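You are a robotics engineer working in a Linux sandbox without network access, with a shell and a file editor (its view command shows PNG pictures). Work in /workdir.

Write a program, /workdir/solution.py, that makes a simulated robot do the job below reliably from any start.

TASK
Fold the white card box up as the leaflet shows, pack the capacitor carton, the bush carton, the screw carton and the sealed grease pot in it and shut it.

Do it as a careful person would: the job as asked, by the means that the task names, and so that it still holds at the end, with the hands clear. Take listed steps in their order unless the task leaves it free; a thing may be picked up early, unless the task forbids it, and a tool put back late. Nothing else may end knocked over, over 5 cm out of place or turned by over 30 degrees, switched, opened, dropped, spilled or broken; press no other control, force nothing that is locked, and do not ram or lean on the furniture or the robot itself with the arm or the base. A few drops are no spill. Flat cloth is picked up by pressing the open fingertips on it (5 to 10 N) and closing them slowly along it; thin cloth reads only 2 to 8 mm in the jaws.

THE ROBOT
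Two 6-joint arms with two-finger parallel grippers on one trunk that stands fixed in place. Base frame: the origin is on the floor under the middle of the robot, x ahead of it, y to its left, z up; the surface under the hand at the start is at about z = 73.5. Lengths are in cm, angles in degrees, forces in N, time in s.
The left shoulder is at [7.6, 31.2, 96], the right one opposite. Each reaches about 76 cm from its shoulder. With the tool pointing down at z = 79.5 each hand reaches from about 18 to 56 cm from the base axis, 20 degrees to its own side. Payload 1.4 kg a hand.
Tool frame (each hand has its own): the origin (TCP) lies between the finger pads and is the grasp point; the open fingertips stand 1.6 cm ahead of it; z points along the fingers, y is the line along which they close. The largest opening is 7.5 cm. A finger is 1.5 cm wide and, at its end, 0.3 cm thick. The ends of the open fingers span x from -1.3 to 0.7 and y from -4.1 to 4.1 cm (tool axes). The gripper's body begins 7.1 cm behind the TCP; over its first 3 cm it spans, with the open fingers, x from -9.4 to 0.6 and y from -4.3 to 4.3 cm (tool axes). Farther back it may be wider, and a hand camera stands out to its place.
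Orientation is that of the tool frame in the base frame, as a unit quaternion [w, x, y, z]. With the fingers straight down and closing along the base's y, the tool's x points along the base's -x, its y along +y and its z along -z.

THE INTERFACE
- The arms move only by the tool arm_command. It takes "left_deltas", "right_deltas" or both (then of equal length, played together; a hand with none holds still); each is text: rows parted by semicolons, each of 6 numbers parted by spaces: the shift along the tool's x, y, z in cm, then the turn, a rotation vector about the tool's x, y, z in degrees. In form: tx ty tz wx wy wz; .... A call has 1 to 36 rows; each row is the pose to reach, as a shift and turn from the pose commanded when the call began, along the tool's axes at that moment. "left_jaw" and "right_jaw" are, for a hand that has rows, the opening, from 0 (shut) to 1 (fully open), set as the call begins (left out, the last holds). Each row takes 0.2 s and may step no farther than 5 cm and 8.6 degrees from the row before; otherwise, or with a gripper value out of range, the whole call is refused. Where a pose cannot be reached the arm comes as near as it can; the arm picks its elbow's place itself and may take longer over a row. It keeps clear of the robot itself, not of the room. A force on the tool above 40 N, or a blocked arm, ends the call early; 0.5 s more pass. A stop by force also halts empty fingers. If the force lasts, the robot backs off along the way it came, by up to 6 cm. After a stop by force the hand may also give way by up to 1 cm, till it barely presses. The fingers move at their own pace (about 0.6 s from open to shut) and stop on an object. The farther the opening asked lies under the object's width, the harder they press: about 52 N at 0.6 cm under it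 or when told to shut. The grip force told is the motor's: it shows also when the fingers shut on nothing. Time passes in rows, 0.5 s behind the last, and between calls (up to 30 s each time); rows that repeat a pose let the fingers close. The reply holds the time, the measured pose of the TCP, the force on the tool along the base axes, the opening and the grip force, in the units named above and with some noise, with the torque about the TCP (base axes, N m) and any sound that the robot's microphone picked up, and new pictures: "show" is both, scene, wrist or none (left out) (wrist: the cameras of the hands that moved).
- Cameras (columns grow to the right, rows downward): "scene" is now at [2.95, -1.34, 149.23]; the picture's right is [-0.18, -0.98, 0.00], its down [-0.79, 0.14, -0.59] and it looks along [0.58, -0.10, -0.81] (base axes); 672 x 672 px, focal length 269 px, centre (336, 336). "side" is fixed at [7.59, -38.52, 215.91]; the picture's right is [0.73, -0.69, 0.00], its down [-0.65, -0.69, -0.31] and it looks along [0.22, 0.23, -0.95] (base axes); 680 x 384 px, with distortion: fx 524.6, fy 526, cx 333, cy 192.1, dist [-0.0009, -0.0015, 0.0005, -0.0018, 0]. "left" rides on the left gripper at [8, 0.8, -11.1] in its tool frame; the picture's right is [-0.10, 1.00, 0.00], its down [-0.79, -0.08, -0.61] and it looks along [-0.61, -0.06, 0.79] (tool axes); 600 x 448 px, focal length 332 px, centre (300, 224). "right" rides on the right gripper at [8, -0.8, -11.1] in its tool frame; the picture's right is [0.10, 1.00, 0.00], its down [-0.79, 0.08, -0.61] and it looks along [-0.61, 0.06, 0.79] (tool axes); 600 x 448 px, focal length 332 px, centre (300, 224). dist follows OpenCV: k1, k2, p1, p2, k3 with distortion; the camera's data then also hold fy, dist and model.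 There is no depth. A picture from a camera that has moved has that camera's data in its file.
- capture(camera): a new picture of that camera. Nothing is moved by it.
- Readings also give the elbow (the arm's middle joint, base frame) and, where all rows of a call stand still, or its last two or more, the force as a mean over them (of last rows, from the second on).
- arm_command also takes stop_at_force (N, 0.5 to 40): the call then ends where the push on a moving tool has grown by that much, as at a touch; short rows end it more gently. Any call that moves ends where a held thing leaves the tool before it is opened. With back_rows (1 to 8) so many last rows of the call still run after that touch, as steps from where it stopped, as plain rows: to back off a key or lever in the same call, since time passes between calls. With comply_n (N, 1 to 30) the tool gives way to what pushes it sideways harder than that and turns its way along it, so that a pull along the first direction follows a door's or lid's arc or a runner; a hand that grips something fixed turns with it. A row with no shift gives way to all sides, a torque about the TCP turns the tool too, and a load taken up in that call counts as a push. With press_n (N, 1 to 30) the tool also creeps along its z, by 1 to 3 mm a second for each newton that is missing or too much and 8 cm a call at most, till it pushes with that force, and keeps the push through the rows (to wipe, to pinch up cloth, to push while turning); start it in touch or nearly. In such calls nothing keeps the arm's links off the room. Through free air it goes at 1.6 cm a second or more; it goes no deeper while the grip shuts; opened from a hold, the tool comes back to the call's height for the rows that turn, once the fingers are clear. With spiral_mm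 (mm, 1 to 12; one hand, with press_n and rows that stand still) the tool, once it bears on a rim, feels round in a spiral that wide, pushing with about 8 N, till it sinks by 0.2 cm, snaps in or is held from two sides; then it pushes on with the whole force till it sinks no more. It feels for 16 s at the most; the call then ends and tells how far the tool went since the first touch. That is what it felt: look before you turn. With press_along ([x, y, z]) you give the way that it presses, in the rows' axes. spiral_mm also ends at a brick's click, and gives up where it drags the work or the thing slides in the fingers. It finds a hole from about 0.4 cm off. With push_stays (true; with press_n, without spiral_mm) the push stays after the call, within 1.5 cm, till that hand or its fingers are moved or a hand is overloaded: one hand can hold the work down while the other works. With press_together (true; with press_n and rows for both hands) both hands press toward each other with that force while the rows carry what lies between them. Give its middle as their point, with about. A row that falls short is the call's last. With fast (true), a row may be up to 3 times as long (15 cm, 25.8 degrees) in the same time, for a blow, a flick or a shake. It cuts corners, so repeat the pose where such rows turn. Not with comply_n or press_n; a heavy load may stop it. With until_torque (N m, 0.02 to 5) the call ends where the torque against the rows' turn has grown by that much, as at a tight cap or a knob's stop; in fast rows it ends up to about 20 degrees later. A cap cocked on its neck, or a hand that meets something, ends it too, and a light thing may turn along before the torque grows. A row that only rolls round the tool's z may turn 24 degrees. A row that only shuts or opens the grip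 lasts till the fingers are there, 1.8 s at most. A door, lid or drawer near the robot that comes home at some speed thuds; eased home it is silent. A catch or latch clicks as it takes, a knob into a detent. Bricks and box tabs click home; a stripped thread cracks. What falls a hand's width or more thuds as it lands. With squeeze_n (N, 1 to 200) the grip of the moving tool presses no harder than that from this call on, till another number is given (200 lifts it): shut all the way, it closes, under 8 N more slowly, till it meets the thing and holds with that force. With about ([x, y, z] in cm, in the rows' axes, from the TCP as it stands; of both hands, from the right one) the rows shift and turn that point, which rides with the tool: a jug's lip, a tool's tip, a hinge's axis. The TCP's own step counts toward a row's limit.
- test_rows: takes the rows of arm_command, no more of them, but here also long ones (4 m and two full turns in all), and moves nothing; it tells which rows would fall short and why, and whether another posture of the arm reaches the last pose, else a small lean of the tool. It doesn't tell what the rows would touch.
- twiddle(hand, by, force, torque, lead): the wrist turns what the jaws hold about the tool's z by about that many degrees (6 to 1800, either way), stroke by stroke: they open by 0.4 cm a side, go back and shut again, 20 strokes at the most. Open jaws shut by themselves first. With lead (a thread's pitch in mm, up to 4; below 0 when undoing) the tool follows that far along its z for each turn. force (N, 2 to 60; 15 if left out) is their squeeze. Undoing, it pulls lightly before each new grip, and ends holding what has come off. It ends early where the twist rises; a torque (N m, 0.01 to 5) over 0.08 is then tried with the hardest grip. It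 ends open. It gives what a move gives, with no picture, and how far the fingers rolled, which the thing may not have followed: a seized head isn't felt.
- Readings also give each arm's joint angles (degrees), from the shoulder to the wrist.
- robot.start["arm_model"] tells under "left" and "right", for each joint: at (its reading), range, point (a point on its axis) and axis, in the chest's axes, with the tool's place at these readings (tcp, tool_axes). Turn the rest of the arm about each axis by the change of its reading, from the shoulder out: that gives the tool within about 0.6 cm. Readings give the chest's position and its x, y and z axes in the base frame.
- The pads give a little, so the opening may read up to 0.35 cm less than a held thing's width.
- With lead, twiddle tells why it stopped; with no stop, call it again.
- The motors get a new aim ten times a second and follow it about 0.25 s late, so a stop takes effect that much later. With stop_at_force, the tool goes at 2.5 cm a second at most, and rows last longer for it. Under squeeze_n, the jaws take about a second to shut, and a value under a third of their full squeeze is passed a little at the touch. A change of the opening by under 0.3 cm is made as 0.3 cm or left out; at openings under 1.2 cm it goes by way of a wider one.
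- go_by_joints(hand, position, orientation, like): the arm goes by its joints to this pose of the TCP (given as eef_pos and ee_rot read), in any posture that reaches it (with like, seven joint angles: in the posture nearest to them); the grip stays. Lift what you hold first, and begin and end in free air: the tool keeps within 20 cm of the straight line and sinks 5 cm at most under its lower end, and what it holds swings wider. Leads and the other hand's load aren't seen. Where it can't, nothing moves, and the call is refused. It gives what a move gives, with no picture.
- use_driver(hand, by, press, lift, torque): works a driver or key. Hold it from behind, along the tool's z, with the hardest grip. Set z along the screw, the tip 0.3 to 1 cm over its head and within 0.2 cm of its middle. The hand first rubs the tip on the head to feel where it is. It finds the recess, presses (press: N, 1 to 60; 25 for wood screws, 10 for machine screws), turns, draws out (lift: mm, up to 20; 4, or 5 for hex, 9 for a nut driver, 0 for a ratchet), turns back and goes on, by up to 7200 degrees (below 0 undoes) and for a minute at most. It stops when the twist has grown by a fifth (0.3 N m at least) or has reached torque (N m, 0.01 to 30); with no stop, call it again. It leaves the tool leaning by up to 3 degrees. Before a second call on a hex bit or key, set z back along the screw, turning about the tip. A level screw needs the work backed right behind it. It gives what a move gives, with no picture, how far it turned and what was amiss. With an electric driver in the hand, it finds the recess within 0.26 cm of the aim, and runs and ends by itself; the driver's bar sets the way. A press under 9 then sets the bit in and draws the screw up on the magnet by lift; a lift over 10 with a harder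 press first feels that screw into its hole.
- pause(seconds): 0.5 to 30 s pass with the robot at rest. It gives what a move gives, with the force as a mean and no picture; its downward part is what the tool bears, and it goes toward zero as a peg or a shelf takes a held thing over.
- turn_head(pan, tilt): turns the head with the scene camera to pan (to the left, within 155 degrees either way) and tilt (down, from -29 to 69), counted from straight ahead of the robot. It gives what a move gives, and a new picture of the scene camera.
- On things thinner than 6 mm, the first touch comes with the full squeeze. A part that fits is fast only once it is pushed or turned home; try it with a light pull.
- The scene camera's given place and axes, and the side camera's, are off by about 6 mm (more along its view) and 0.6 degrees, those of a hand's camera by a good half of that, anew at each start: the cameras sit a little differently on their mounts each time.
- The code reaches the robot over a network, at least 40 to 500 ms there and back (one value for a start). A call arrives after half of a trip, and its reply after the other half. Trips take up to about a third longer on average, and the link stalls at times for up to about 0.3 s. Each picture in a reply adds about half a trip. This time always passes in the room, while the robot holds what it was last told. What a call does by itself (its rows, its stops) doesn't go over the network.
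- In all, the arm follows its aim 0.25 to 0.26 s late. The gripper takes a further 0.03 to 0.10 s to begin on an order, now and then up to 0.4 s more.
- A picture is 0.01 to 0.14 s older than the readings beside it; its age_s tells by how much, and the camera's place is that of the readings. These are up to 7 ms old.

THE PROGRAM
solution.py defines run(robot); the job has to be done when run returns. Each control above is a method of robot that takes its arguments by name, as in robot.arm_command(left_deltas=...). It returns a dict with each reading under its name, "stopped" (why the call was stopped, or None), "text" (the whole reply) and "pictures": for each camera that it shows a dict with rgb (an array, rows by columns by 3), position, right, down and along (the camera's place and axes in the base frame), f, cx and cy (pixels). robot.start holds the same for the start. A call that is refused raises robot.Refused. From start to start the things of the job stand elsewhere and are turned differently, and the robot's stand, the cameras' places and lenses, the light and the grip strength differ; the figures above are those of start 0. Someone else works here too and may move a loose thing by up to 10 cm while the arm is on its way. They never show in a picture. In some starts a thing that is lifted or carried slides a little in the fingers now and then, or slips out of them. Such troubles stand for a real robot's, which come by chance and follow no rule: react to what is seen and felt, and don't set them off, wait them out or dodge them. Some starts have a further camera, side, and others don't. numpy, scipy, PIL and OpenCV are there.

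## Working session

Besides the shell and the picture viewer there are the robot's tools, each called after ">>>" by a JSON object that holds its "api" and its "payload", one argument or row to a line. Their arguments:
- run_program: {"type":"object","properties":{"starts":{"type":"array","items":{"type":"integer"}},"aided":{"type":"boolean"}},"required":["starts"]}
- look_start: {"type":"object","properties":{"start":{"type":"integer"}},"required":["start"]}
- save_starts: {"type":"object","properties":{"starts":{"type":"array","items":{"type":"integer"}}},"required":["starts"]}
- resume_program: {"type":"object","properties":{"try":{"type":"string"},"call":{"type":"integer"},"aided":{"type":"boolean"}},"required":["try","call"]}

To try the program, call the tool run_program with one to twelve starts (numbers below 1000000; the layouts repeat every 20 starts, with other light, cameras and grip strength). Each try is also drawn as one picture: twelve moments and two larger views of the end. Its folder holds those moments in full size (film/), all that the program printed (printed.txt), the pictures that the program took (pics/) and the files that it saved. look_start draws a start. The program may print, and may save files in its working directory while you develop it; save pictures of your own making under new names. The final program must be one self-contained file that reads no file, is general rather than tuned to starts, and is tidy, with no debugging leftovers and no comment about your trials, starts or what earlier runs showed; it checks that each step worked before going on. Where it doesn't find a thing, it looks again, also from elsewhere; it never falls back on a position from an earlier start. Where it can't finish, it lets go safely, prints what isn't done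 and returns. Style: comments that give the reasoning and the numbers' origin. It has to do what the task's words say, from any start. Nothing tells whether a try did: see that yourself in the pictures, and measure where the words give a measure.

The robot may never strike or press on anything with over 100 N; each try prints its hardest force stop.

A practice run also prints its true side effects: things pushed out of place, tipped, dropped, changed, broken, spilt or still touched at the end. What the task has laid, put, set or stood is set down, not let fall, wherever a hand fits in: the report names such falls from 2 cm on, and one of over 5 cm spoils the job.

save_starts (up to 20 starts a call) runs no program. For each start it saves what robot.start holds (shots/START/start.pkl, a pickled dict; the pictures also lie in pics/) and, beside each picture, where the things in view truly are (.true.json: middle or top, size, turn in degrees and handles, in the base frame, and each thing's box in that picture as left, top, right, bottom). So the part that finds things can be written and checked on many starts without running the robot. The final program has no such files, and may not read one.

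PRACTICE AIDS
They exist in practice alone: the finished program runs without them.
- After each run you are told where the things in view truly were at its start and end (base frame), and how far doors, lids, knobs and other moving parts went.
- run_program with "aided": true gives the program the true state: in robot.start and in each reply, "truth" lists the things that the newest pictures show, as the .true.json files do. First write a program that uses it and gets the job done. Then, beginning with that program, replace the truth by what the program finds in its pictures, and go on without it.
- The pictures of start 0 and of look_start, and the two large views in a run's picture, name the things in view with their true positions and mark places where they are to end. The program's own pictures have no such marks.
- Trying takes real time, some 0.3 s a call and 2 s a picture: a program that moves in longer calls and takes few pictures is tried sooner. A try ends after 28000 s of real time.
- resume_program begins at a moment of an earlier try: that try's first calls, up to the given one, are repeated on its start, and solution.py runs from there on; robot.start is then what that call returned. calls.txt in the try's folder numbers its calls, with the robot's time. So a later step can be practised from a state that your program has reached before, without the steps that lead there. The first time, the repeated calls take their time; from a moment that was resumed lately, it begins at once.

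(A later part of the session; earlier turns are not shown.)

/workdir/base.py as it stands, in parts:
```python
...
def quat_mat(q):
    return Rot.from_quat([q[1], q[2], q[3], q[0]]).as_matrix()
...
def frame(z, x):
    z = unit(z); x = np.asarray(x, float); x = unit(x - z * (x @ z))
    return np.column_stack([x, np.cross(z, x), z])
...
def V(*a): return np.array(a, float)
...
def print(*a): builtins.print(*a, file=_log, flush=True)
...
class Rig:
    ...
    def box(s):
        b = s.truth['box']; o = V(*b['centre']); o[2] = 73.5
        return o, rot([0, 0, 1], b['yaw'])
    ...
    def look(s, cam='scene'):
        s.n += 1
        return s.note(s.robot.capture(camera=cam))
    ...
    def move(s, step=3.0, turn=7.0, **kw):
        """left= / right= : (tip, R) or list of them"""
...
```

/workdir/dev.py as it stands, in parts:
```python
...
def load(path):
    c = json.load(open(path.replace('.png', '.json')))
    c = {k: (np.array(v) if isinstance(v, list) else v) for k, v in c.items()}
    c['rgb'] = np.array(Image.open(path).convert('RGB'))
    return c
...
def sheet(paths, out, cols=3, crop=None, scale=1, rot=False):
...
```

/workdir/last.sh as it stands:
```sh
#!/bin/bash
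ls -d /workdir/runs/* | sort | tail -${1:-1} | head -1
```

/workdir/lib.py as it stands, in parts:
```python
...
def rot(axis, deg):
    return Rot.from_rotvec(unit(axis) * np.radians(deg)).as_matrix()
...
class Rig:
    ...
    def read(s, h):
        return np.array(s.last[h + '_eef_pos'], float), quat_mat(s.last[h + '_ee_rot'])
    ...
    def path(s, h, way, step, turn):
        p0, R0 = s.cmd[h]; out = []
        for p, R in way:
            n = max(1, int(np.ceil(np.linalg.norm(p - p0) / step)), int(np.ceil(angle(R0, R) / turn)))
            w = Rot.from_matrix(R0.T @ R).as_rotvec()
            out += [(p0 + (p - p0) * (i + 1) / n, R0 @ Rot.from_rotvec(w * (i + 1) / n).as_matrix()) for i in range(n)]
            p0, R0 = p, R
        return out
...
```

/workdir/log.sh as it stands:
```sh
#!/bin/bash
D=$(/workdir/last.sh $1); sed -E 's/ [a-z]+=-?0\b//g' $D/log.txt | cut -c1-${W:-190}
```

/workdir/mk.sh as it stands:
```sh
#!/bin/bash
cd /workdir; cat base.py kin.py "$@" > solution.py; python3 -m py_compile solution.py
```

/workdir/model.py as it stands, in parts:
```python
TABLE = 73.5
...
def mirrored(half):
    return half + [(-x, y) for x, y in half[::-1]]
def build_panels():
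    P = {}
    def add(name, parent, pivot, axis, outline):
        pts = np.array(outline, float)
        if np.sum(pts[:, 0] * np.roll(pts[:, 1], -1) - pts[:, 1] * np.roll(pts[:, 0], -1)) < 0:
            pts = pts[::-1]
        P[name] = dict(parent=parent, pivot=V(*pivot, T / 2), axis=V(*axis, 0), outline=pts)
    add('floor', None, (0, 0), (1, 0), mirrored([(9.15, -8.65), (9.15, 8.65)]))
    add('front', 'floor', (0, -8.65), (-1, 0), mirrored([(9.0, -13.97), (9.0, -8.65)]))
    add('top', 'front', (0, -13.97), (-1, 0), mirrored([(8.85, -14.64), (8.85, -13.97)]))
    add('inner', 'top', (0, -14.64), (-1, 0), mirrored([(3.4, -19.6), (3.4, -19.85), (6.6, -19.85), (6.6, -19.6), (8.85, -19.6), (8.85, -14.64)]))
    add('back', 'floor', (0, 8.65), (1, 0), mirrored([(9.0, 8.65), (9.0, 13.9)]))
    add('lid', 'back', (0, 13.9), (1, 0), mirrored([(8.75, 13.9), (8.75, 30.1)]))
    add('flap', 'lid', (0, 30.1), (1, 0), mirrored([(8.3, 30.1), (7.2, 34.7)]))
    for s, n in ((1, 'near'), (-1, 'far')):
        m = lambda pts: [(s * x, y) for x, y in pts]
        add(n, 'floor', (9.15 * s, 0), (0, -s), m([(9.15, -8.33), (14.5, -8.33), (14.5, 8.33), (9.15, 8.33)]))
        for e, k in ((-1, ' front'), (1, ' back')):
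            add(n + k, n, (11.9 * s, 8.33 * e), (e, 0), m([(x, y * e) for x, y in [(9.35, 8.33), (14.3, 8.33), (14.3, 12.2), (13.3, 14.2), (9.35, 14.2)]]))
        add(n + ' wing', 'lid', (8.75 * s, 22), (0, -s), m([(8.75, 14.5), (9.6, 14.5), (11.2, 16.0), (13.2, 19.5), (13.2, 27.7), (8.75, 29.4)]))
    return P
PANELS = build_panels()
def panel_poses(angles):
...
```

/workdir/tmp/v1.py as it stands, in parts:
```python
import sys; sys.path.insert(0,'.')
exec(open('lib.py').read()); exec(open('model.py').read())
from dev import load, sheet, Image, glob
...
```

View /workdir/tmp/a.png

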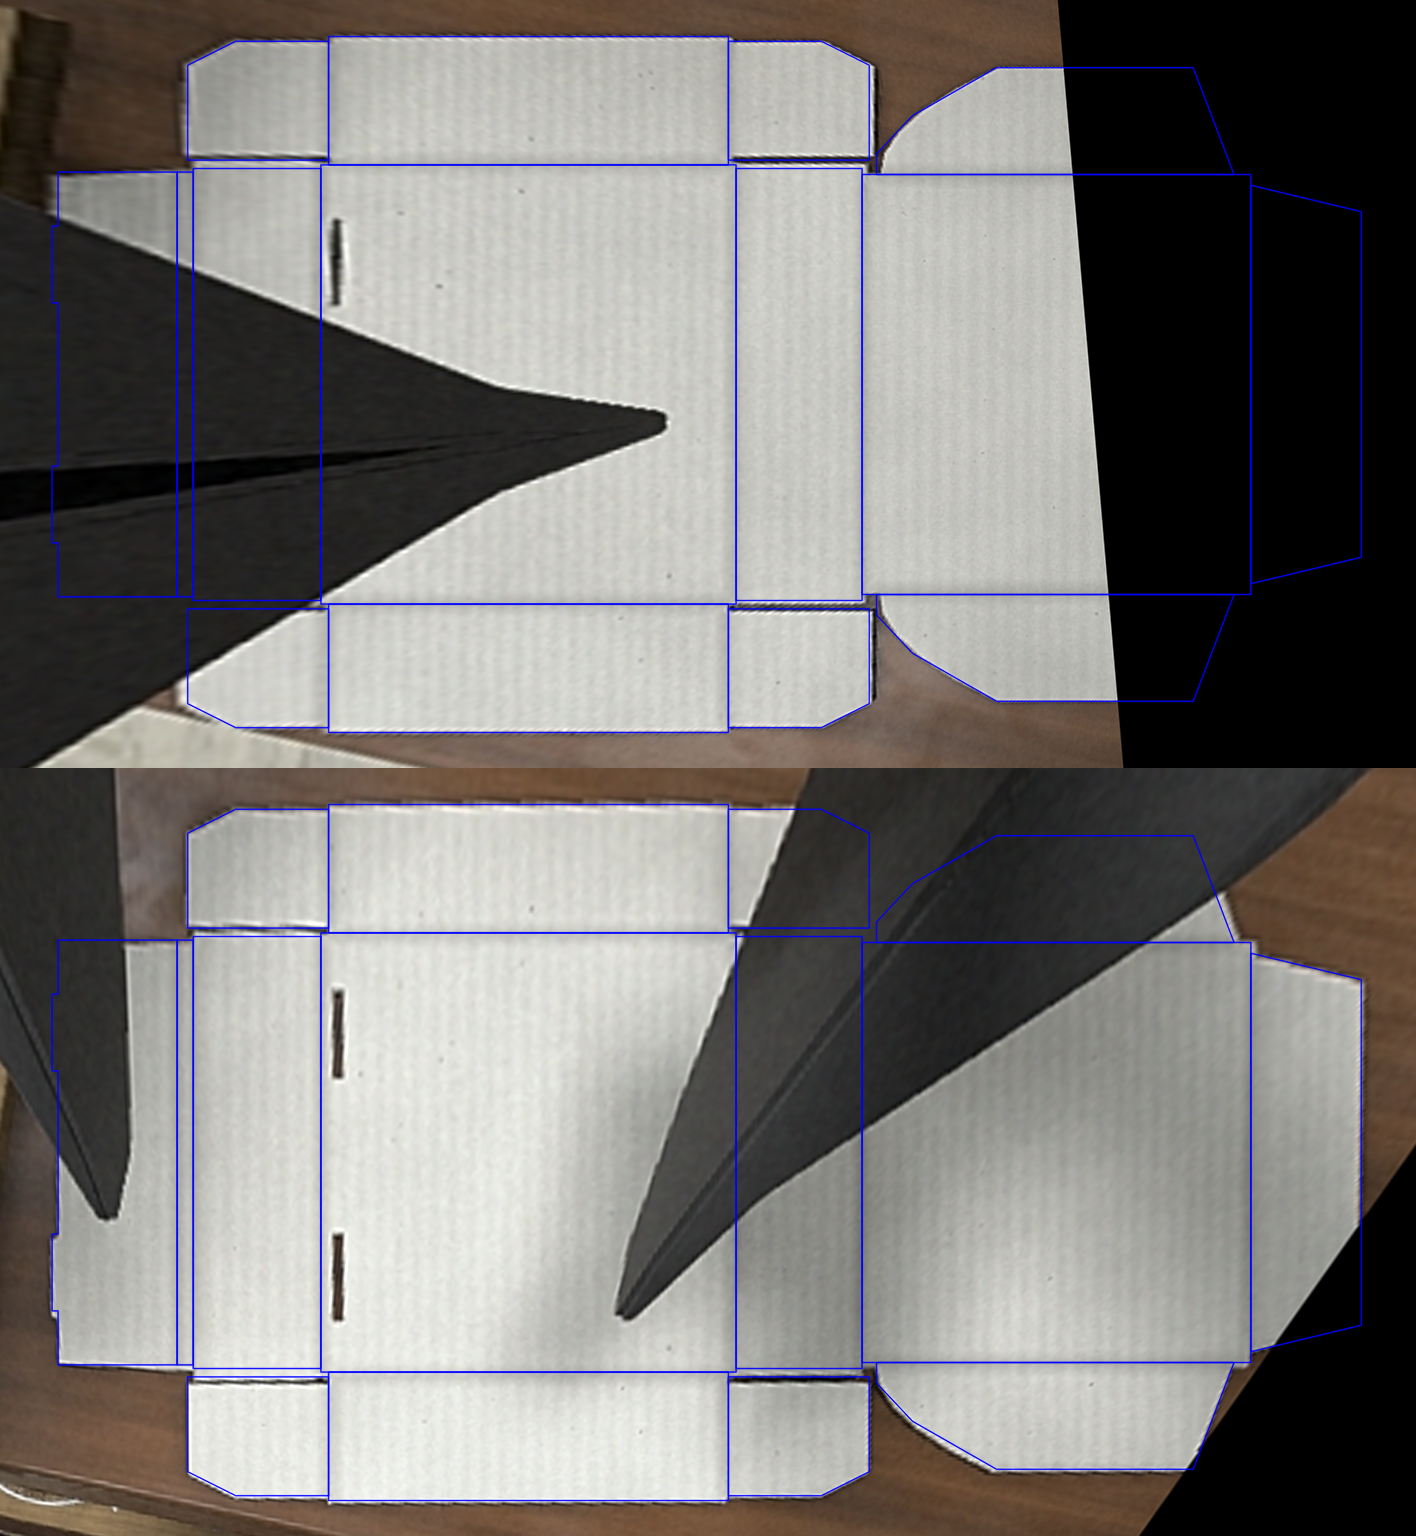

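```bash
cd /workdir; cat > exp/e6.py <<'E'
def run(robot):
    r = Rig(robot); o, B = r.box(); X, Y, Z = B.T
    W = lambda *a: o + B @ V(*a)
    RR = frame(-Z - 0.1 * Y, Y); RL = frame(-Z + 0.3 * Y, -Y)
    r.move(left=(V(28, 35, 95), frame(-Z, V(-1, 0, 0))))
    for j in (1, .6, .3, 0):
        r.move(right=[(W(0, -8, 14), RR)] * 5, right_jaw=j, show='wrist')
    for p, R in (((0, -16, 12), RR), ((8, -12, 6), RR), ((-7, -12, 6), RR), ((0, 5, 12), RR), ((-8, 4, 5), RR), ((9, 4, 5), RR), ((0, 18, 12), RR), ((-8, 20, 6), RR), ((8, 22, 6), RR),
                 ((-8, 20, 14), frame(-Z, X)), ((-8, 0, 14), frame(-Z, X)), ((-6, -12, 14), frame(-Z, X))):
        r.move(right=(W(*p), R), show='wrist')
    # fingers seen by the other hand
    r.move(right=(V(40, -6, 82), frame(-Z, V(-1, 0, 0))), right_jaw=0)
    for j in (1, .6, .3, 0):
        r.move(left=[(V(35, 30, 85), frame(-Z, V(-1, 0, 0)))] * 5, left_jaw=j, show='wrist')
    r.move(left=(V(40, 4, 80), frame(-Z + 1.0 * Y, -Y)), show='wrist')
    r.move(right=(V(40, -6, 82), frame(-Z, V(0, -1, 0))), right_jaw=1); r.look('left')
    r.move(left=(V(30, 30, 95), frame(-Z, V(-1, 0, 0))), right=(V(35, -20, 90), frame(-Z, V(-1, 0, 0))))
    t = robot.test_rows(right_deltas='25 10 0 0 0 0'); print(t)
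    t = robot.test_rows(right_deltas='0 45 0 0 0 0'); print(t)
    t = robot.test_rows(right_deltas='0 5 0 0 0 0; 0 5 3 0 0 0', left_deltas='0 -20 0 0 0 0; 0 -40 0 0 0 0'); print(t)
E
./mk.sh exp/e6.py
```

```text
(no output)
```

>>> {"api": "run_program", "payload": {
  "starts": [8],
  "aided": true
}}

```text
start 8: the program ran to its end; ended at 53 s after 29 calls; force stops 0; side effects: none; picture: runs/011_start8/film.png
truly, at the start (base frame, cm): white card box middle [40.6, -18.4, 73.6], turned -178.0 degrees; capacitor carton middle [55.3, 15.7, 75.8], turned -123.0 degrees; white card box inside top [40.6, -18.6, 73.8], turned -178.0 degrees; bush carton middle [46.4, 13.2, 75.7], turned -123.0 degrees; screw carton middle [46.1, 21.8, 75.6], turned -123.0 degrees; sealed grease pot middle [38.1, 18.7, 75.7], turned -123.0 degrees; white card box right front ear middle [28.4, -7.6, 73.6], turned to -0.0 degrees (shut 90.0, open 0.0); white card box right side middle [28.8, -18.9, 73.6], turned to -0.0 degrees (shut 90.0, open 0.0); white card box front wall middle [40.2, -7.1, 73.6], turned to -0.0 degrees (shut 90.0, open 0.0); white card box wall top middle [40.1, -4.1, 73.6], turned to -0.0 degrees (shut 90.0, open 0.0); white card box inner wall middle [40.0, -1.2, 73.6], turned to -0.0 degrees (shut 90.0, open 0.0); white card box right back ear middle [29.2, -30.1, 73.6], turned to 0.0 degrees (shut 90.0, open 0.0); white card box back wall middle [41.0, -29.8, 73.6], turned to -0.0 degrees (shut 90.0, open 0.0); white card box left front ear middle [52.0, -6.8, 73.6], turned to -0.0 degrees (shut 90.0, open 0.0); white card box left side middle [52.4, -18.0, 73.6], turned to 0.0 degrees (shut 90.0, open 0.0); white card box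 right lid wing middle [30.6, -41.3, 73.6], turned to 0.0 degrees (shut 90.0, open 0.0)
truly, at the end (base frame, cm): white card box middle [40.6, -18.4, 73.6], turned -178.0 degrees; capacitor carton middle [55.3, 15.7, 75.8], turned -123.0 degrees; white card box inside top [40.6, -18.6, 73.8], turned -178.0 degrees; bush carton middle [46.4, 13.2, 75.7], turned -123.0 degrees; screw carton middle [46.1, 21.8, 75.6], turned -123.0 degrees; sealed grease pot middle [38.1, 18.7, 75.7], turned -123.0 degrees; white card box right side middle [28.8, -18.9, 73.6], turned to -0.0 degrees (shut 90.0, open 0.0); white card box right back ear middle [29.2, -30.1, 73.6], turned to 0.0 degrees (shut 90.0, open 0.0); white card box back wall middle [41.0, -29.8, 73.6], turned to -0.0 degrees (shut 90.0, open 0.0); white card box right front ear middle [28.4, -7.6, 73.6], turned to -0.0 degrees (shut 90.0, open 0.0); white card box front wall middle [40.2, -7.1, 73.6], turned to -0.0 degrees (shut 90.0, open 0.0); white card box wall top middle [40.1, -4.1, 73.6], turned to -0.0 degrees (shut 90.0, open 0.0); white card box left side middle [52.4, -18.0, 73.6], turned to 0.0 degrees (shut 90.0, open 0.0); white card box inner wall middle [40.0, -1.2, 73.6], turned to -0.0 degrees (shut 90.0, open 0.0); white card box left back ear middle [52.8, -29.3, 73.6], turned to 0.0 degrees (shut 90.0, open 0.0); white card box lid middle [41.4, -40.6, 73.6], turned to 0.0 degrees (shut 90.0, open 0.0)
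truly, parts that move: white card box right front ear turns from 90 (shut) to 0 (open) degrees: -0 at the start, -0 to -0 on the way, -0 at the end; white card box right side turns from 90 (shut) to 0 (open) degrees: -0 at the start, -0 to -0 on the way, -0 at the end; white card box front wall turns from 90 (shut) to 0 (open) degrees: -0 at the start, -0 to -0 on the way, -0 at the end; white card box wall top turns from 90 (shut) to 0 (open) degrees: -0 at the start, -0 to -0 on the way, -0 at the end; white card box inner wall turns from 90 (shut) to 0 (open) degrees: -0 at the start, -0 to -0 on the way, -0 at the end; white card box right back ear turns from 90 (shut) to 0 (open) degrees: 0 at the start, 0 to 0 on the way, 0 at the end; white card box back wall turns from 90 (shut) to 0 (open) degrees: -0 at the start, -0 to -0 on the way, -0 at the end; white card box left front ear turns from 90 (shut) to 0 (open) degrees: -0 at the start, -0 to -0 on the way, -0 at the end
```

```bash
cd /workdir; W=700 ./log.sh; D=$(./last.sh); python3 -c "
from dev import *
P=sorted(glob.glob('$D/pics/*.png'))[4:]
print([p[-13:-4] for p in P])
sheet([P[-2],P[-1]],'tmp/a.png',2,scale=1.4)
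"
```

```text
{'stopped': None, 'text': 'every row is in reach', 'every row is in reach': '', 'truth': [{'name': 'white card box', 'centre': [40.6, -18.4, 73.6], 'size': [18.3, 17.3, 0.3], 'yaw': -178.0, 'tilt': 0, 'foot_top_z': [73.5, 73.8]}, {'name': 'capacitor carton', 'centre': [55.3, 15.7, 75.8], 'size': [5.6, 4.0, 2.2], 'yaw': -123.0, 'tilt': 0, 'foot_top_z': [74.7, 76.9]}, {'name': 'white card box inside', 'top': [40.6, -18.6, 73.8], 'size': [15.6, 13.6], 'yaw': -178.0}, {'name': 'bush carton', 'centre': [46.4, 13.2, 75.7], 'size': [4.8, 3.4, 2.0], 'yaw': -123.0, 'tilt': 0, 'foot_top_z': [74.7, 76.7]}, {'name': 'screw carton', 'centre': [46.1, 21.8, 75.6], 'size': [4.4, 3.0, 1.8], 'yaw': -123.0, 't
{'stopped': None, 'text': 'right hand would fall short: row 1 (row 1: joint 4 at its end (1 is at the shoulder); short by 19.1 cm and 0.0 degrees; no clear posture reaches the last pose from here)', 'right hand would fall short': 'row 1 (row 1: joint 4 at its end (1 is at the shoulder); short by 19.1 cm and 0.0 degrees; no clear posture reaches the last pose from here)', 'truth': [{'name': 'white card box', 'centre': [40.6, -18.4, 73.6], 'size': [18.3, 17.3, 0.3], 'yaw': -178.0, 'tilt': 0, 'foot_top_z': [73.5, 73.8]}, {'name': 'capacitor carton', 'centre': [55.3, 15.7, 75.8], 'size': [5.6, 4.0, 2.2], 'yaw': -123.0, 'tilt': 0, 'foot_top_z': [74.7, 76.9]}, {'name': 'white card box inside', 'to
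{'stopped': None, 'text': 'left hand would fall short: row 2 (row 2: the arm would meet the other arm; short by 8.7 cm and 0.0 degrees; no clear posture reaches the last pose from here; it does with the tool turned by [-15.0, 0.0, 0.0] degrees about the base axes)', 'left hand would fall short': 'row 2 (row 2: the arm would meet the other arm; short by 8.7 cm and 0.0 degrees; no clear posture reaches the last pose from here; it does with the tool turned by [-15.0, 0.0, 0.0] degrees about the base axes)', 'truth': [{'name': 'white card box', 'centre': [40.6, -18.4, 73.6], 'size': [18.3, 17.3, 0.3], 'yaw': -178.0, 'tilt': 0, 'foot_top_z': [73.5, 73.8]}, {'name': 'capacitor carton', 'centre': [
['002_right', '004_right', '005_right', '006_right', '008_right', '009_right', '010_right', '011_right', '013_right', '014_right', '015_right', '017_right', '018_right', '019_right', '021_right', '022_right', '/024_left', '/026_left', '/027_left', '/028_left', '/030_left', '/033_left']
```

View /workdir/tmp/a.png

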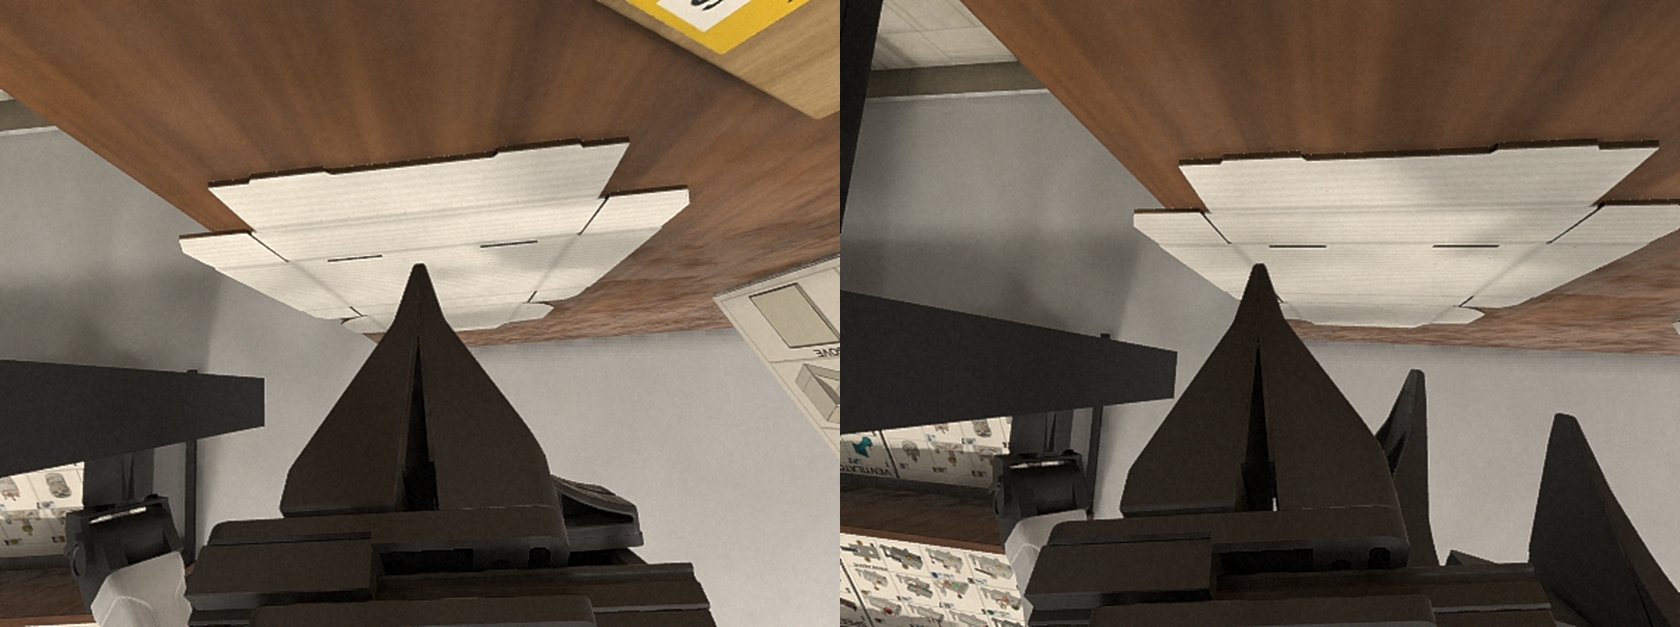

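```bash
cd /workdir; cat > tmp/ba.py <<'E'
import sys; sys.path.insert(0,'.')
exec(open('lib.py').read())
from dev import load, sheet, Image, glob
from scipy.optimize import least_squares
T=.28
names='iy ty ta tb ix ey ex cx cy sx fy fa fb ly lx w0 w1 w2 w3 w4 w5 wx wy wr'.split()
p0=dict(iy=19.6,ty=19.85,ta=3.4,tb=6.6,ix=8.85,ey=14.3,ex=14.3,cx=13.3,cy=12.2,sx=14.5,fy=34.75,fa=8.3,fb=7.2,ly=30.3,lx=8.75,w0=14.6,w1=9.5,w2=16,w3=11.25,w4=17.6,w5=12.4,wx=13.2,wy=27.8,wr=29.6)
def segs(p):
    g=lambda *a:[(a[i],a[i+1]) for i in range(len(a)-1)]
    P=type('P',(),p)
    S=g((0,-P.iy),(P.ta-.2,-P.iy))+g((P.ta+.2,-P.ty),(P.tb-.2,-P.ty))+g((P.tb+.3,-P.iy),(P.ix,-P.iy),(P.ix,-14.8))
    S+=g((9.5,-P.ey),(P.cx,-P.ey),(P.ex,-P.cy),(P.ex,-8.5))+g((P.sx,-8.2),(P.sx,8.2))+g((P.ex,8.5),(P.ex,P.cy),(P.cx,P.ey),(10.8,P.ey))
    S+=g((P.w1,P.w0),(P.w3,16),(P.w5,17.6),(P.wx,19.4),(P.wx,P.wy),(8.75,P.wr))+g((P.fa,30.4),(P.fb,P.fy),(0,P.fy))
    S=np.array(S); return np.concatenate([S,(S*[-1,1])[:,::-1]])
S0=segs(p0); idx=[(i,t) for i,(a,b) in enumerate(S0) for t in np.arange(.25,np.linalg.norm(b-a)-.2,.3)/np.linalg.norm(b-a)]
I=np.array([i for i,t in idx]); Tt=np.array([t for i,t in idx])[:,None]
def pts(p):
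    S=segs(p); q=S[I,0]*(1-Tt)+S[I,1]*Tt; return np.c_[q,np.full(len(q),T)]
D=S0[I,1]-S0[I,0]; D/=np.linalg.norm(D,axis=1)[:,None]; D=np.c_[D,0*I]; N=np.c_[D[:,1],-D[:,0],0*I]
class View:
    def __init__(s,f,o,yaw):
        s.f=f;c=s.c=load(f); B=rot([0,0,1],yaw); s.Rc=B.T@np.column_stack([c['right'],c['down'],c['along']]); s.pc=B.T@(c['position']-o); s.x=np.zeros(6)
        im=cv2.GaussianBlur(c['rgb'].astype('f'),(0,0),.7)+4; s.C=np.log(im[...,0]/im[...,2]); s.L=im[...,2]
    def proj(s,P,x):
        c=s.c;Q=(P-s.pc-x[:3])@(Rot.from_rotvec(x[3:]).as_matrix()@s.Rc); return Q[:,:2]/Q[:,2:]*c['f']+[c['cx']-.5,c['cy']-.5],Q[:,2]
    def measure(s,P,rng):
        x=s.x;u,z=s.proj(P,x); t=s.proj(P+D*.1,x)[0]-u; t/=np.linalg.norm(t,axis=1)[:,None]; n=np.c_[-t[:,1],t[:,0]]
        n*=np.sign(((s.proj(P+N*.1,x)[0]-u)*n).sum(1))[:,None]
        k=np.arange(-rng-4,rng+4.1,.5); G=u[:,None]+n[:,None]*k[:,None]
        g=lambda I:cv2.remap(I,G[...,0].astype('f'),G[...,1].astype('f'),cv2.INTER_LINEAR,borderValue=np.nan)
        L,C=g(s.L),g(s.C)
        gr=np.nan_to_num(L[:,7:-9]-L[:,9:-7]); ok=(C[:,16:]-C[:,:-16]>.18)&(C[:,:-16]<.3)&(L[:,:-16]>60)&(L[:,:-16]>L[:,16:]*1.2)
        j=np.where(ok,gr,0)[:,1:-1].argmax(1)+1; r=np.arange(len(j)); a,b,c=gr[r,j-1],gr[r,j],gr[r,j+1]
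        s.good=(b>6)&(z>3)&ok[r,j]&(b>=a)&(b>=c)
        s.tgt=u+n*(k[8:-8][j]+.5*np.clip(.5*(a-c)/(a-2*b+c-1e-6),-.5,.5))[:,None]; s.n=n
    def res(s,P,x): return np.r_[((s.proj(P[s.good],x)[0]-s.tgt[s.good])*s.n[s.good]).sum(1),x[:3]*.3,x[3:]*3]
    def fit(s,P):
        for rng in (40,30,20,12,6,4,3):
            s.measure(P,rng); s.x=least_squares(lambda x:s.res(P,x),s.x,loss='soft_l1',f_scale=max(.5,rng/8)).x
if __name__=='__main__':
    Vs=[View(f,V(40.6,-18.4,73.5),-177.8) for f in sorted(glob.glob('runs/011_start8/pics/*right.png'))]+[View(f,V(45.7,-11.3,73.5),-168) for f in sorted(glob.glob('runs/006_start7/pics/*right.png'))[7:]]
    for v in Vs: v.fit(pts(p0))
    free=[n for n in names if n not in('sx','ta','tb','w2','w4','ly','lx')]; p=dict(p0)
    for it in range(3):
        for v in Vs: v.measure(pts(p),3)
        def f(y):
            q=dict(p); q.update(zip(free,y)); P=pts(q)
            return np.concatenate([v.res(P,y[len(free)+6*i:][:6]) for i,v in enumerate(Vs)]+[y[:len(free)]-[p0[n] for n in free]])
        y=least_squares(f,np.concatenate([[p[n] for n in free]]+[v.x for v in Vs]),loss='soft_l1',f_scale=.4,max_nfev=12).x
        p.update(zip(free,y))
        for i,v in enumerate(Vs): v.x=y[len(free)+6*i:][:6]
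    print({k:round(float(v),2) for k,v in p.items()})
    for v in Vs[::2]: print(v.f[-13:],v.x[:3],np.degrees(v.x[3:]),v.good.sum(),np.median(abs(v.res(pts(p),v.x))).round(2))
E
python3 tmp/ba.py; python3 -c "
from dev import *
P=['runs/011_start8/pics/%s.png'%n for n in ('002_right','004_right','005_right','006_right','024_left','026_left','027_left','028_left')]
sheet(P,'tmp/a.png',2,crop=(190,160,420,230),scale=3.5)
"
```

```text
{'iy': 19.83, 'ty': 20.13, 'ta': 3.4, 'tb': 6.6, 'ix': 8.78, 'ey': 14.35, 'ex': 14.31, 'cx': 13.31, 'cy': 12.35, 'sx': 14.5, 'fy': 34.8, 'fa': 8.25, 'fb': 7.1, 'ly': 30.3, 'lx': 8.75, 'w0': 14.62, 'w1': 9.49, 'w2': 16.0, 'w3': 11.18, 'w4': 17.6, 'w5': 12.23, 'wx': 13.25, 'wy': 27.9, 'wr': 29.69}
000_right.png [ 0.77 -0.22  0.54] [-1.27  0.31 -1.94] 351 0.08
004_right.png [0.2  0.83 0.34] [-1.11 -0.73 -1.68] 118 0.14
006_right.png [0.25 0.78 0.32] [-1.09 -0.7  -1.57] 123 0.13
009_right.png [ 0.84  0.9  -0.34] [-2.04  0.15 -2.78] 66 0.13
011_right.png [0.54 0.54 0.51] [-0.47  0.04 -2.09] 104 0.1
014_right.png [1.59 0.48 0.5 ] [-0.61  0.56 -3.37] 72 0.14
017_right.png [ 2.27 -2.08  3.04] [ 7.88  3.63 -4.24] 91 0.26
019_right.png [0.55 0.11 0.43] [-1.31  1.01 -2.13] 172 0.11
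022_right.png [ 0.35 -0.08  0.71] [-1.43 -0.38 -1.81] 140 0.13
033_right.png [-0.63  0.6  -0.32] [ 1.05 -1.28 -0.11] 118 0.17
036_right.png [-0.44  0.12 -0.37] [-0.43 -1.51 -0.27] 254 0.09
038_right.png [-0.52  0.75 -0.16] [-0.07 -2.08  0.09] 166 0.11
041_right.png [-0.45  0.41 -0.36] [ 0.19 -0.98 -0.25] 125 0.11
```

View /workdir/tmp/a.png

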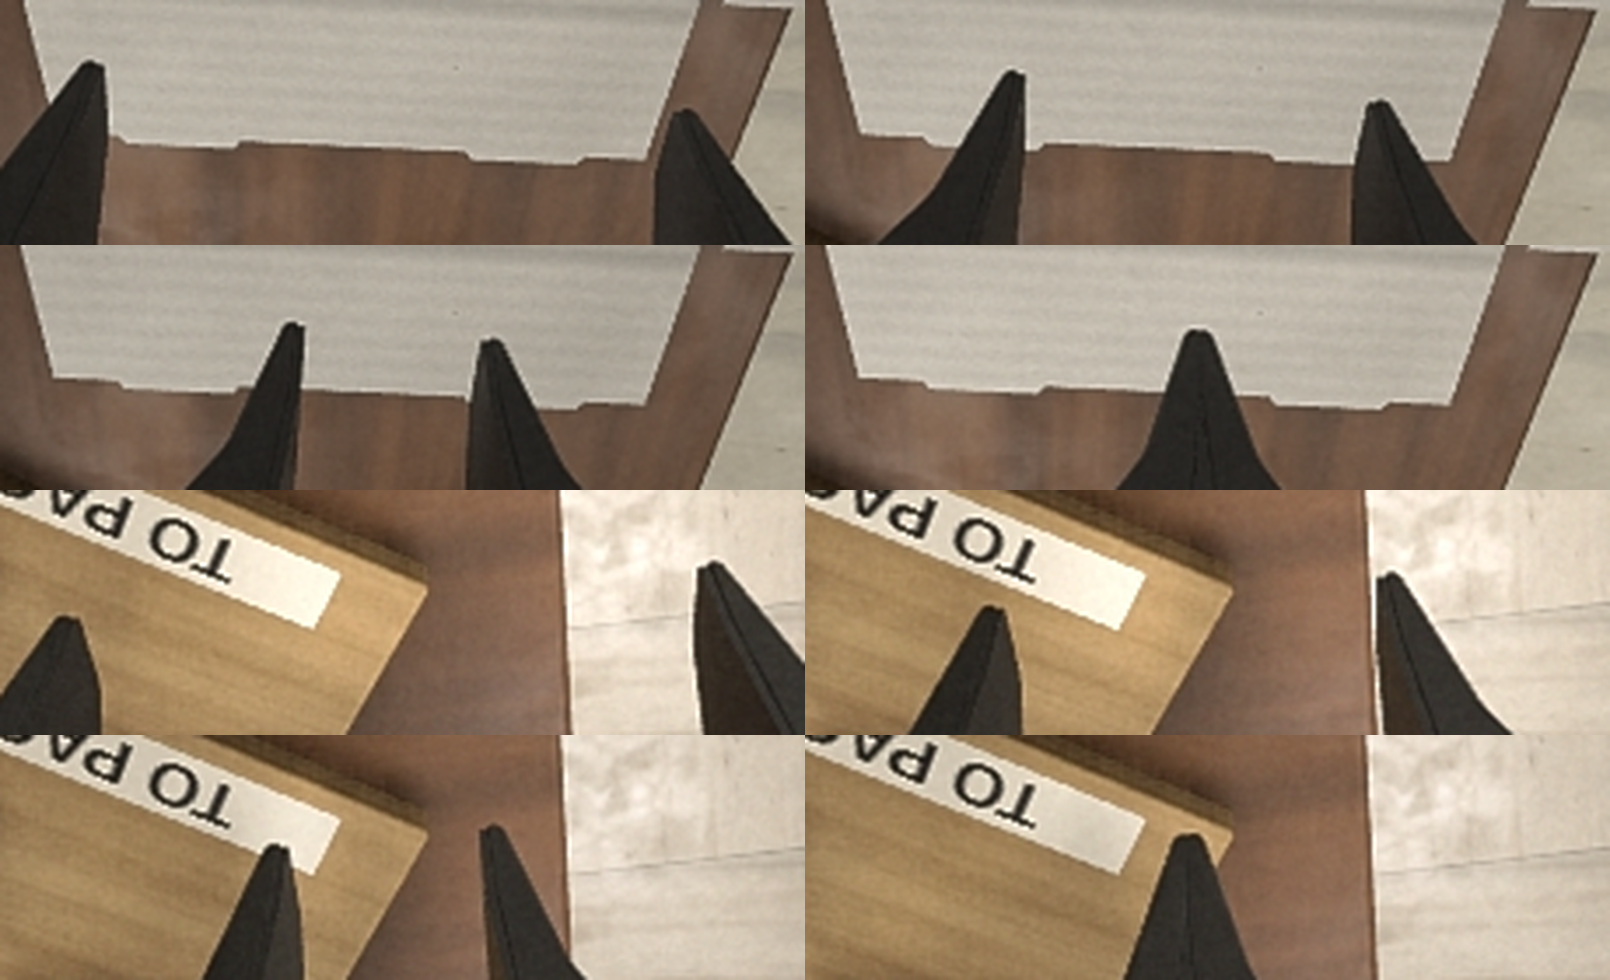

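```bash
cd /workdir; python3 - <<'E'
s=open('model.py').read()
a=s.index("    add('floor'"); b=s.index("    return P\nPANELS")
s=s[:a]+"""    add('floor', None, (0, 0), (1, 0), mirrored([(9.15, -8.65), (9.15, 8.65)]))
    add('front', 'floor', (0, -8.65), (-1, 0), mirrored([(9.15, -13.97), (9.15, -8.65)]))
    add('top', 'front', (0, -13.97), (-1, 0), mirrored([(8.8, -14.64), (8.8, -13.97)]))
    add('inner', 'top', (0, -14.64), (-1, 0), mirrored([(3.3, -19.83), (3.5, -20.13), (6.5, -20.13), (6.7, -19.83), (8.8, -19.83), (8.8, -14.64)]))
    add('back', 'floor', (0, 8.65), (1, 0), mirrored([(9.15, 8.65), (9.15, 13.9)]))
    add('lid', 'back', (0, 13.9), (1, 0), mirrored([(8.75, 13.9), (8.75, 30.35)]))
    add('flap', 'lid', (0, 30.35), (1, 0), mirrored([(8.25, 30.35), (7.1, 34.8)]))
    for s, n in ((1, 'near'), (-1, 'far')):
        m = lambda pts: [(s * x, y) for x, y in pts]
        add(n, 'floor', (9.15 * s, 0), (0, -s), m([(9.15, -8.33), (14.5, -8.33), (14.5, 8.33), (9.15, 8.33)]))
        for e, k in ((-1, ' front'), (1, ' back')):
            add(n + k, n, (11.9 * s, 8.33 * e), (e, 0), m([(x, y * e) for x, y in [(9.45, 8.33), (14.3, 8.33), (14.3, 12.35), (13.3, 14.35), (9.45, 14.35)]]))
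        add(n + ' wing', 'lid', (8.75 * s, 22), (0, -s), m([(8.75, 14.6), (9.5, 14.6), (11.2, 16.0), (12.25, 17.6), (13.25, 19.4), (13.25, 27.9), (8.75, 29.7)]))
"""+s[b:]
open('model.py','w').write(s)
E
cat > vis.py <<'E'
from scipy.optimize import least_squares
NAMES = list(PANELS)
def _raster():
    img = np.full((600, 320), -1, np.int16)
    for i, n in enumerate(NAMES):
        cv2.fillPoly(img, [np.round((PANELS[n]['outline'] + (16, 22)) * 160).astype(np.int32)], i, shift=4)
    return img
RASTER = _raster()
def panel_at(xy):
    ij = np.round((xy + (16, 22)) * 10).astype(int)
    return RASTER[np.clip(ij[..., 1], 0, 599), np.clip(ij[..., 0], 0, 319)]
def _samples():
    rows = []
    for i, n in enumerate(NAMES):
        o = PANELS[n]['outline']
        for a, b in zip(o, np.roll(o, -1, 0)):
            L = np.linalg.norm(b - a); d = (b - a) / L
            rows += [(i, *(a + d * t), *d) for t in np.arange(0.3, L - 0.25, 0.35)]
    rows = np.array(rows)
    return rows[:, 0].astype(int), rows[:, 1:3], rows[:, 3:5]
EDGE_PANEL, EDGE_XY, EDGE_DIR = _samples()
def stacked(angles):
    P = panel_poses(angles)
    return np.array([P[n][0] for n in NAMES]), np.array([P[n][1] for n in NAMES])
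def cast(eye, dirs, Rs, ts):
    """first panel along each ray (box frame) and its distance"""
    e = np.einsum('pji,pj->pi', Rs, eye - ts); d = np.einsum('pji,nj->pni', Rs, dirs)
    face = np.where(e[:, 2] > T / 2, T, 0.0)
    t = (face - e[:, 2])[:, None] / np.where(abs(d[..., 2]) < 1e-6, 1e-6, d[..., 2])
    hit = (t > 0) & (panel_at(np.clip(e[:, None, :2] + t[..., None] * d[..., :2], -99, 99)) == np.arange(len(Rs))[:, None])
    t = np.where(hit, t, np.inf)
    return np.where(hit.any(0), t.argmin(0), -1), t.min(0)
FINGER = np.array([(0.5, 0, 1.8), (0.5, .3, 1.8), (-1, 0, 1.8), (-1, .3, 1.8), (.3, 2.9, -6.3), (.3, 0, -7), (-6, 0, -7), (-6, 2.9, -7)])
class Eye:
    """one picture with its camera's pose; pivot is the point about which the pose error turns"""
    def __init__(s, pic, pos, axes, pivot, mask=None):
        s.pic, s.pos, s.axes, s.pivot = pic, pos, axes, pivot
        s.f, s.c = pic['f'], V(pic['cx'] - .5, pic['cy'] - .5)
        im = cv2.GaussianBlur(pic['rgb'].astype('f'), (0, 0), .7) + 4
        s.warm = np.log(im[..., 0] / im[..., 2]); s.blue = im[..., 2].copy()
        if mask is not None: s.blue[mask > 0] = np.nan
    def pixels(s, Q):
        return Q[..., :2] / np.maximum(Q[..., 2:], .5) * s.f + s.c
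def edge_points(eye, box, angles, x, hinges, sel=slice(None), side=None):
    """edge samples in the camera's axes for the offsets x"""
    ang = dict(angles)
    for n, d in zip(hinges, x[9:]): ang[n] = ang.get(n, 0) + d
    Rs, ts = stacked(ang)
    B = rot([0, 0, 1], box[2] + x[2]); o = V(box[0] + x[0], box[1] + x[1], TABLE)
    E = Rot.from_rotvec(np.radians(x[6:9])).as_matrix()
    pos = B.T @ (eye.pivot + E @ (eye.pos - eye.pivot) + x[3:6] - o); axes = B.T @ E @ eye.axes
    k = EDGE_PANEL[sel]
    if side is None: side = np.where(np.einsum('pj,pj->p', Rs[:, :, 2], pos - ts) > T / 2, T, 0.0)[k]
    P = np.einsum('nij,nj->ni', Rs[k], np.c_[EDGE_XY[sel], side]) + ts[k]
    return (P - pos) @ axes, side, pos, axes, Rs, ts
def measure(eye, box, angles, x, hinges, reach):
    Q, side, pos, axes, Rs, ts = edge_points(eye, box, angles, x, hinges)
    k = EDGE_PANEL; u = eye.pixels(Q)
    along = np.einsum('nij,nj->ni', Rs[k][:, :, :2], EDGE_DIR) @ axes
    out = np.einsum('nij,nj->ni', Rs[k][:, :, :2], EDGE_DIR[:, ::-1] * (1, -1)) @ axes
    t = eye.pixels(Q + .05 * along) - u; t /= np.linalg.norm(t, axis=1)[:, None] + 1e-9
    n = t[:, ::-1] * (1, -1); n *= np.sign(((eye.pixels(Q + .05 * out) - u) * n).sum(1))[:, None]
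    h, w = eye.blue.shape
    def hits(d):
        return cast(pos, np.c_[(u + d * n - eye.c) / eye.f, np.ones(len(u))] @ axes.T, Rs, ts)
    wide = np.maximum(3, .5 * eye.f / np.maximum(Q[:, 2:], 1))
    seen = (Q[:, 2] > 3) & (u > 2).all(1) & (u < (w - 3, h - 3)).all(1) & (hits(-2)[0] == k) & (hits(2.5)[0] < 0) & (hits(wide)[0] < 0)
    sel = np.flatnonzero(seen)
    if len(sel) == 0: return sel, side[sel], u[sel], n[sel], 0
    u, n = u[sel], n[sel]
    d = np.arange(-reach - 4, reach + 4.1, .5); G = (u[:, None] + n[:, None] * d[:, None]).astype('f')
    L, C = (cv2.remap(I, G[..., 0], G[..., 1], cv2.INTER_LINEAR, borderValue=np.nan) for I in (eye.blue, eye.warm))
    drop = np.nan_to_num(L[:, 7:-9] - L[:, 9:-7])
    ok = (C[:, 16:] - C[:, :-16] > .15) & (C[:, :-16] < .35) & (L[:, :-16] > 50) & (L[:, :-16] > 1.2 * L[:, 16:])
    j = np.where(ok, drop, 0)[:, 1:-1].argmax(1) + 1; r = np.arange(len(j))
    a, b, c = drop[r, j - 1], drop[r, j], drop[r, j + 1]
    good = ok[r, j] & (b > 5) & (b >= a) & (b >= c)
    at = d[8:-8][j] + .25 * (a - c) / np.minimum(a - 2 * b + c, -1e-6)
    return sel[good], side[sel[good]], (u + n * at[:, None])[good], n[good], int(np.isfinite(L[:, len(d) // 2]).sum())
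def fit(eye, box, angles, sigma, hinges=(), reaches=(40, 28, 18, 10, 5, 3)):
    x = np.zeros(len(sigma))
    for reach in reaches:
        sel, side, tgt, n, total = measure(eye, box, angles, x, hinges, reach)
        if len(sel) < 10: return x, 0, total
        scale = max(.6, reach / 6)
        def res(y):
            e = ((eye.pixels(edge_points(eye, box, angles, y * sigma, hinges, sel, side)[0]) - tgt) * n).sum(1) / scale
            return np.r_[np.sign(e) * np.sqrt(np.log1p(e * e)) * .7, y]
        sol = least_squares(res, x / sigma, max_nfev=8, x_scale='jac'); x = sol.x * sigma
    return x, int((abs(sol.fun[:len(sel)]) < .8).sum()), total
def find_tip(pic, guess):
    """the topmost point of a dark finger against white card"""
    u0, v0 = np.round(guess).astype(int)
    g = cv2.resize(pic['rgb'][v0 - 22:v0 + 22, u0 - 22:u0 + 22].mean(2).astype('f'), None, fx=4, fy=4, interpolation=cv2.INTER_CUBIC)
    dark, light = np.percentile(g[-24:], 8), np.percentile(g, 80)
    if light < dark + 30: return None
    n, lab, st, _ = cv2.connectedComponentsWithStats((g < (dark + light) / 2).astype(np.uint8))
    best = [i for i in range(1, n) if st[i, 1] > 4 and st[i, 1] + st[i, 3] == len(g) and st[i, 4] > 600]
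    if len(best) != 1: return None
    m = lab == best[0]; top = np.argmax(m.sum(1) >= 8); cols = np.flatnonzero(m[top + 5])
    if len(cols) > 40: return None
    return V(u0 - 22 + (cols.mean() + .5) / 4 - .5, v0 - 22 + top / 4 - .5)
E
cat > tmp/tips.py <<'E'
import sys; sys.path.insert(0,'.')
for f in ('lib','model','vis'): exec(open(f+'.py').read())
out=[]
for i in range(20):
    s=pickle.load(open(f'shots/{i}/start.pkl','rb'))
    for h in ('left','right'):
        c=s['pictures'][h]; p,R=V(*s[h+'_eef_pos']),quat_mat(s[h+'_ee_rot'])
        pos=R.T@(c['position']-p); A=R.T@np.column_stack([c['right'],c['down'],c['along']])
        w=s[h+'_opening']/2+.1; rays=[]
        for sg in (-1,1):
            Q=(V(.3,sg*w,1.7)-pos)@A; g=Q[:2]/Q[2]*c['f']+[c['cx'],c['cy']]; t=find_tip(c,g)
            if t is not None: rays.append(A@np.r_[(t+.5-[c['cx'],c['cy']])/c['f'],1])
        if len(rays)==2:
            d,*_=np.linalg.lstsq(np.c_[-rays[0],rays[1]],V(0,2*w,0),rcond=None); m=pos+(rays[0]*d[0]+rays[1]*d[1])/2
            print(i,h,c['f'],pos,m,rays[1]*d[1]-rays[0]*d[0]); out.append(m)
print(np.mean(out,0),np.std(out,0),len(out))
E
python3 tmp/tips.py
```

```text
0 right 331.5 [  8.04  -0.79 -11.01] [0.54 0.05 1.71] [0.01 7.69 0.  ]
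1 right 331.5 [  8.06  -0.72 -11.03] [1.   0.14 1.65] [0.01 7.69 0.01]
3 left 331.5 [  8.13   0.81 -11.1 ] [1.18 0.01 0.85] [-0.04  7.69 -0.02]
3 right 331.5 [  8.06  -0.74 -11.05] [0.58 0.3  1.31] [-0.01  7.69 -0.01]
4 left 331.5 [  8.01   0.88 -11.08] [0.73 0.09 1.38] [0.03 7.7  0.02]
5 left 331.5 [  8.04   0.7  -11.12] [ 0.85 -0.14  1.18] [-0.03  7.69 -0.02]
5 right 331.5 [  8.08  -0.85 -11.04] [ 0.56 -0.39  1.65] [0.02 7.69 0.01]
6 left 331.5 [  8.14   0.84 -11.11] [ 0.82 -0.12  1.56] [-0.04  7.7  -0.02]
6 right 331.5 [  8.05  -0.73 -11.05] [0.84 0.38 1.35] [0.04 7.7  0.02]
7 left 331.5 [  8.04   0.87 -11.14] [0.44 0.12 1.32] [0.05 7.69 0.03]
7 right 331.5 [  7.99  -0.72 -11.03] [0.51 0.16 1.1 ] [0.03 7.69 0.02]
8 right 331.5 [  8.04  -0.82 -11.07] [0.34 0.01 1.88] [0.02 7.7  0.01]
9 right 331.5 [  8.06  -0.71 -11.04] [1.53 0.26 0.61] [0.59 7.64 0.34]
11 left 331.5 [  7.96   0.76 -11.13] [0.71 0.36 1.26] [0.01 7.71 0.01]
11 right 331.5 [  8.02  -0.85 -11.04] [ 0.97 -0.04  0.96] [-0.02  7.71 -0.01]
12 left 331.5 [  8.     0.72 -11.12] [1.06 0.17 0.73] [0.01 7.71 0.01]
13 left 331.5 [  7.96   0.81 -11.13] [0.5  0.09 1.16] [0.02 7.7  0.01]
13 right 331.5 [  8.03  -0.78 -11.05] [1.39 0.21 0.35] [0.56 7.64 0.33]
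15 right 331.5 [  8.05  -0.83 -11.06] [ 0.76 -0.15  0.86] [-0.   7.7 -0. ]
18 left 331.5 [  8.03   0.69 -11.12] [0.91 0.05 1.47] [-0.03  7.7  -0.02]
18 right 331.5 [  8.09  -0.83 -11.02] [ 0.33 -0.1   1.4 ] [-0.01  7.7  -0.  ]
19 left 331.5 [  7.97   0.84 -11.09] [0.52 0.33 1.6 ] [-0.18  7.7  -0.1 ]
19 right 331.5 [  8.01  -0.76 -11.05] [ 0.51 -0.13  0.79] [-0.01  7.71 -0.01]
[0.76 0.07 1.22] [0.31 0.19 0.38] 23
```

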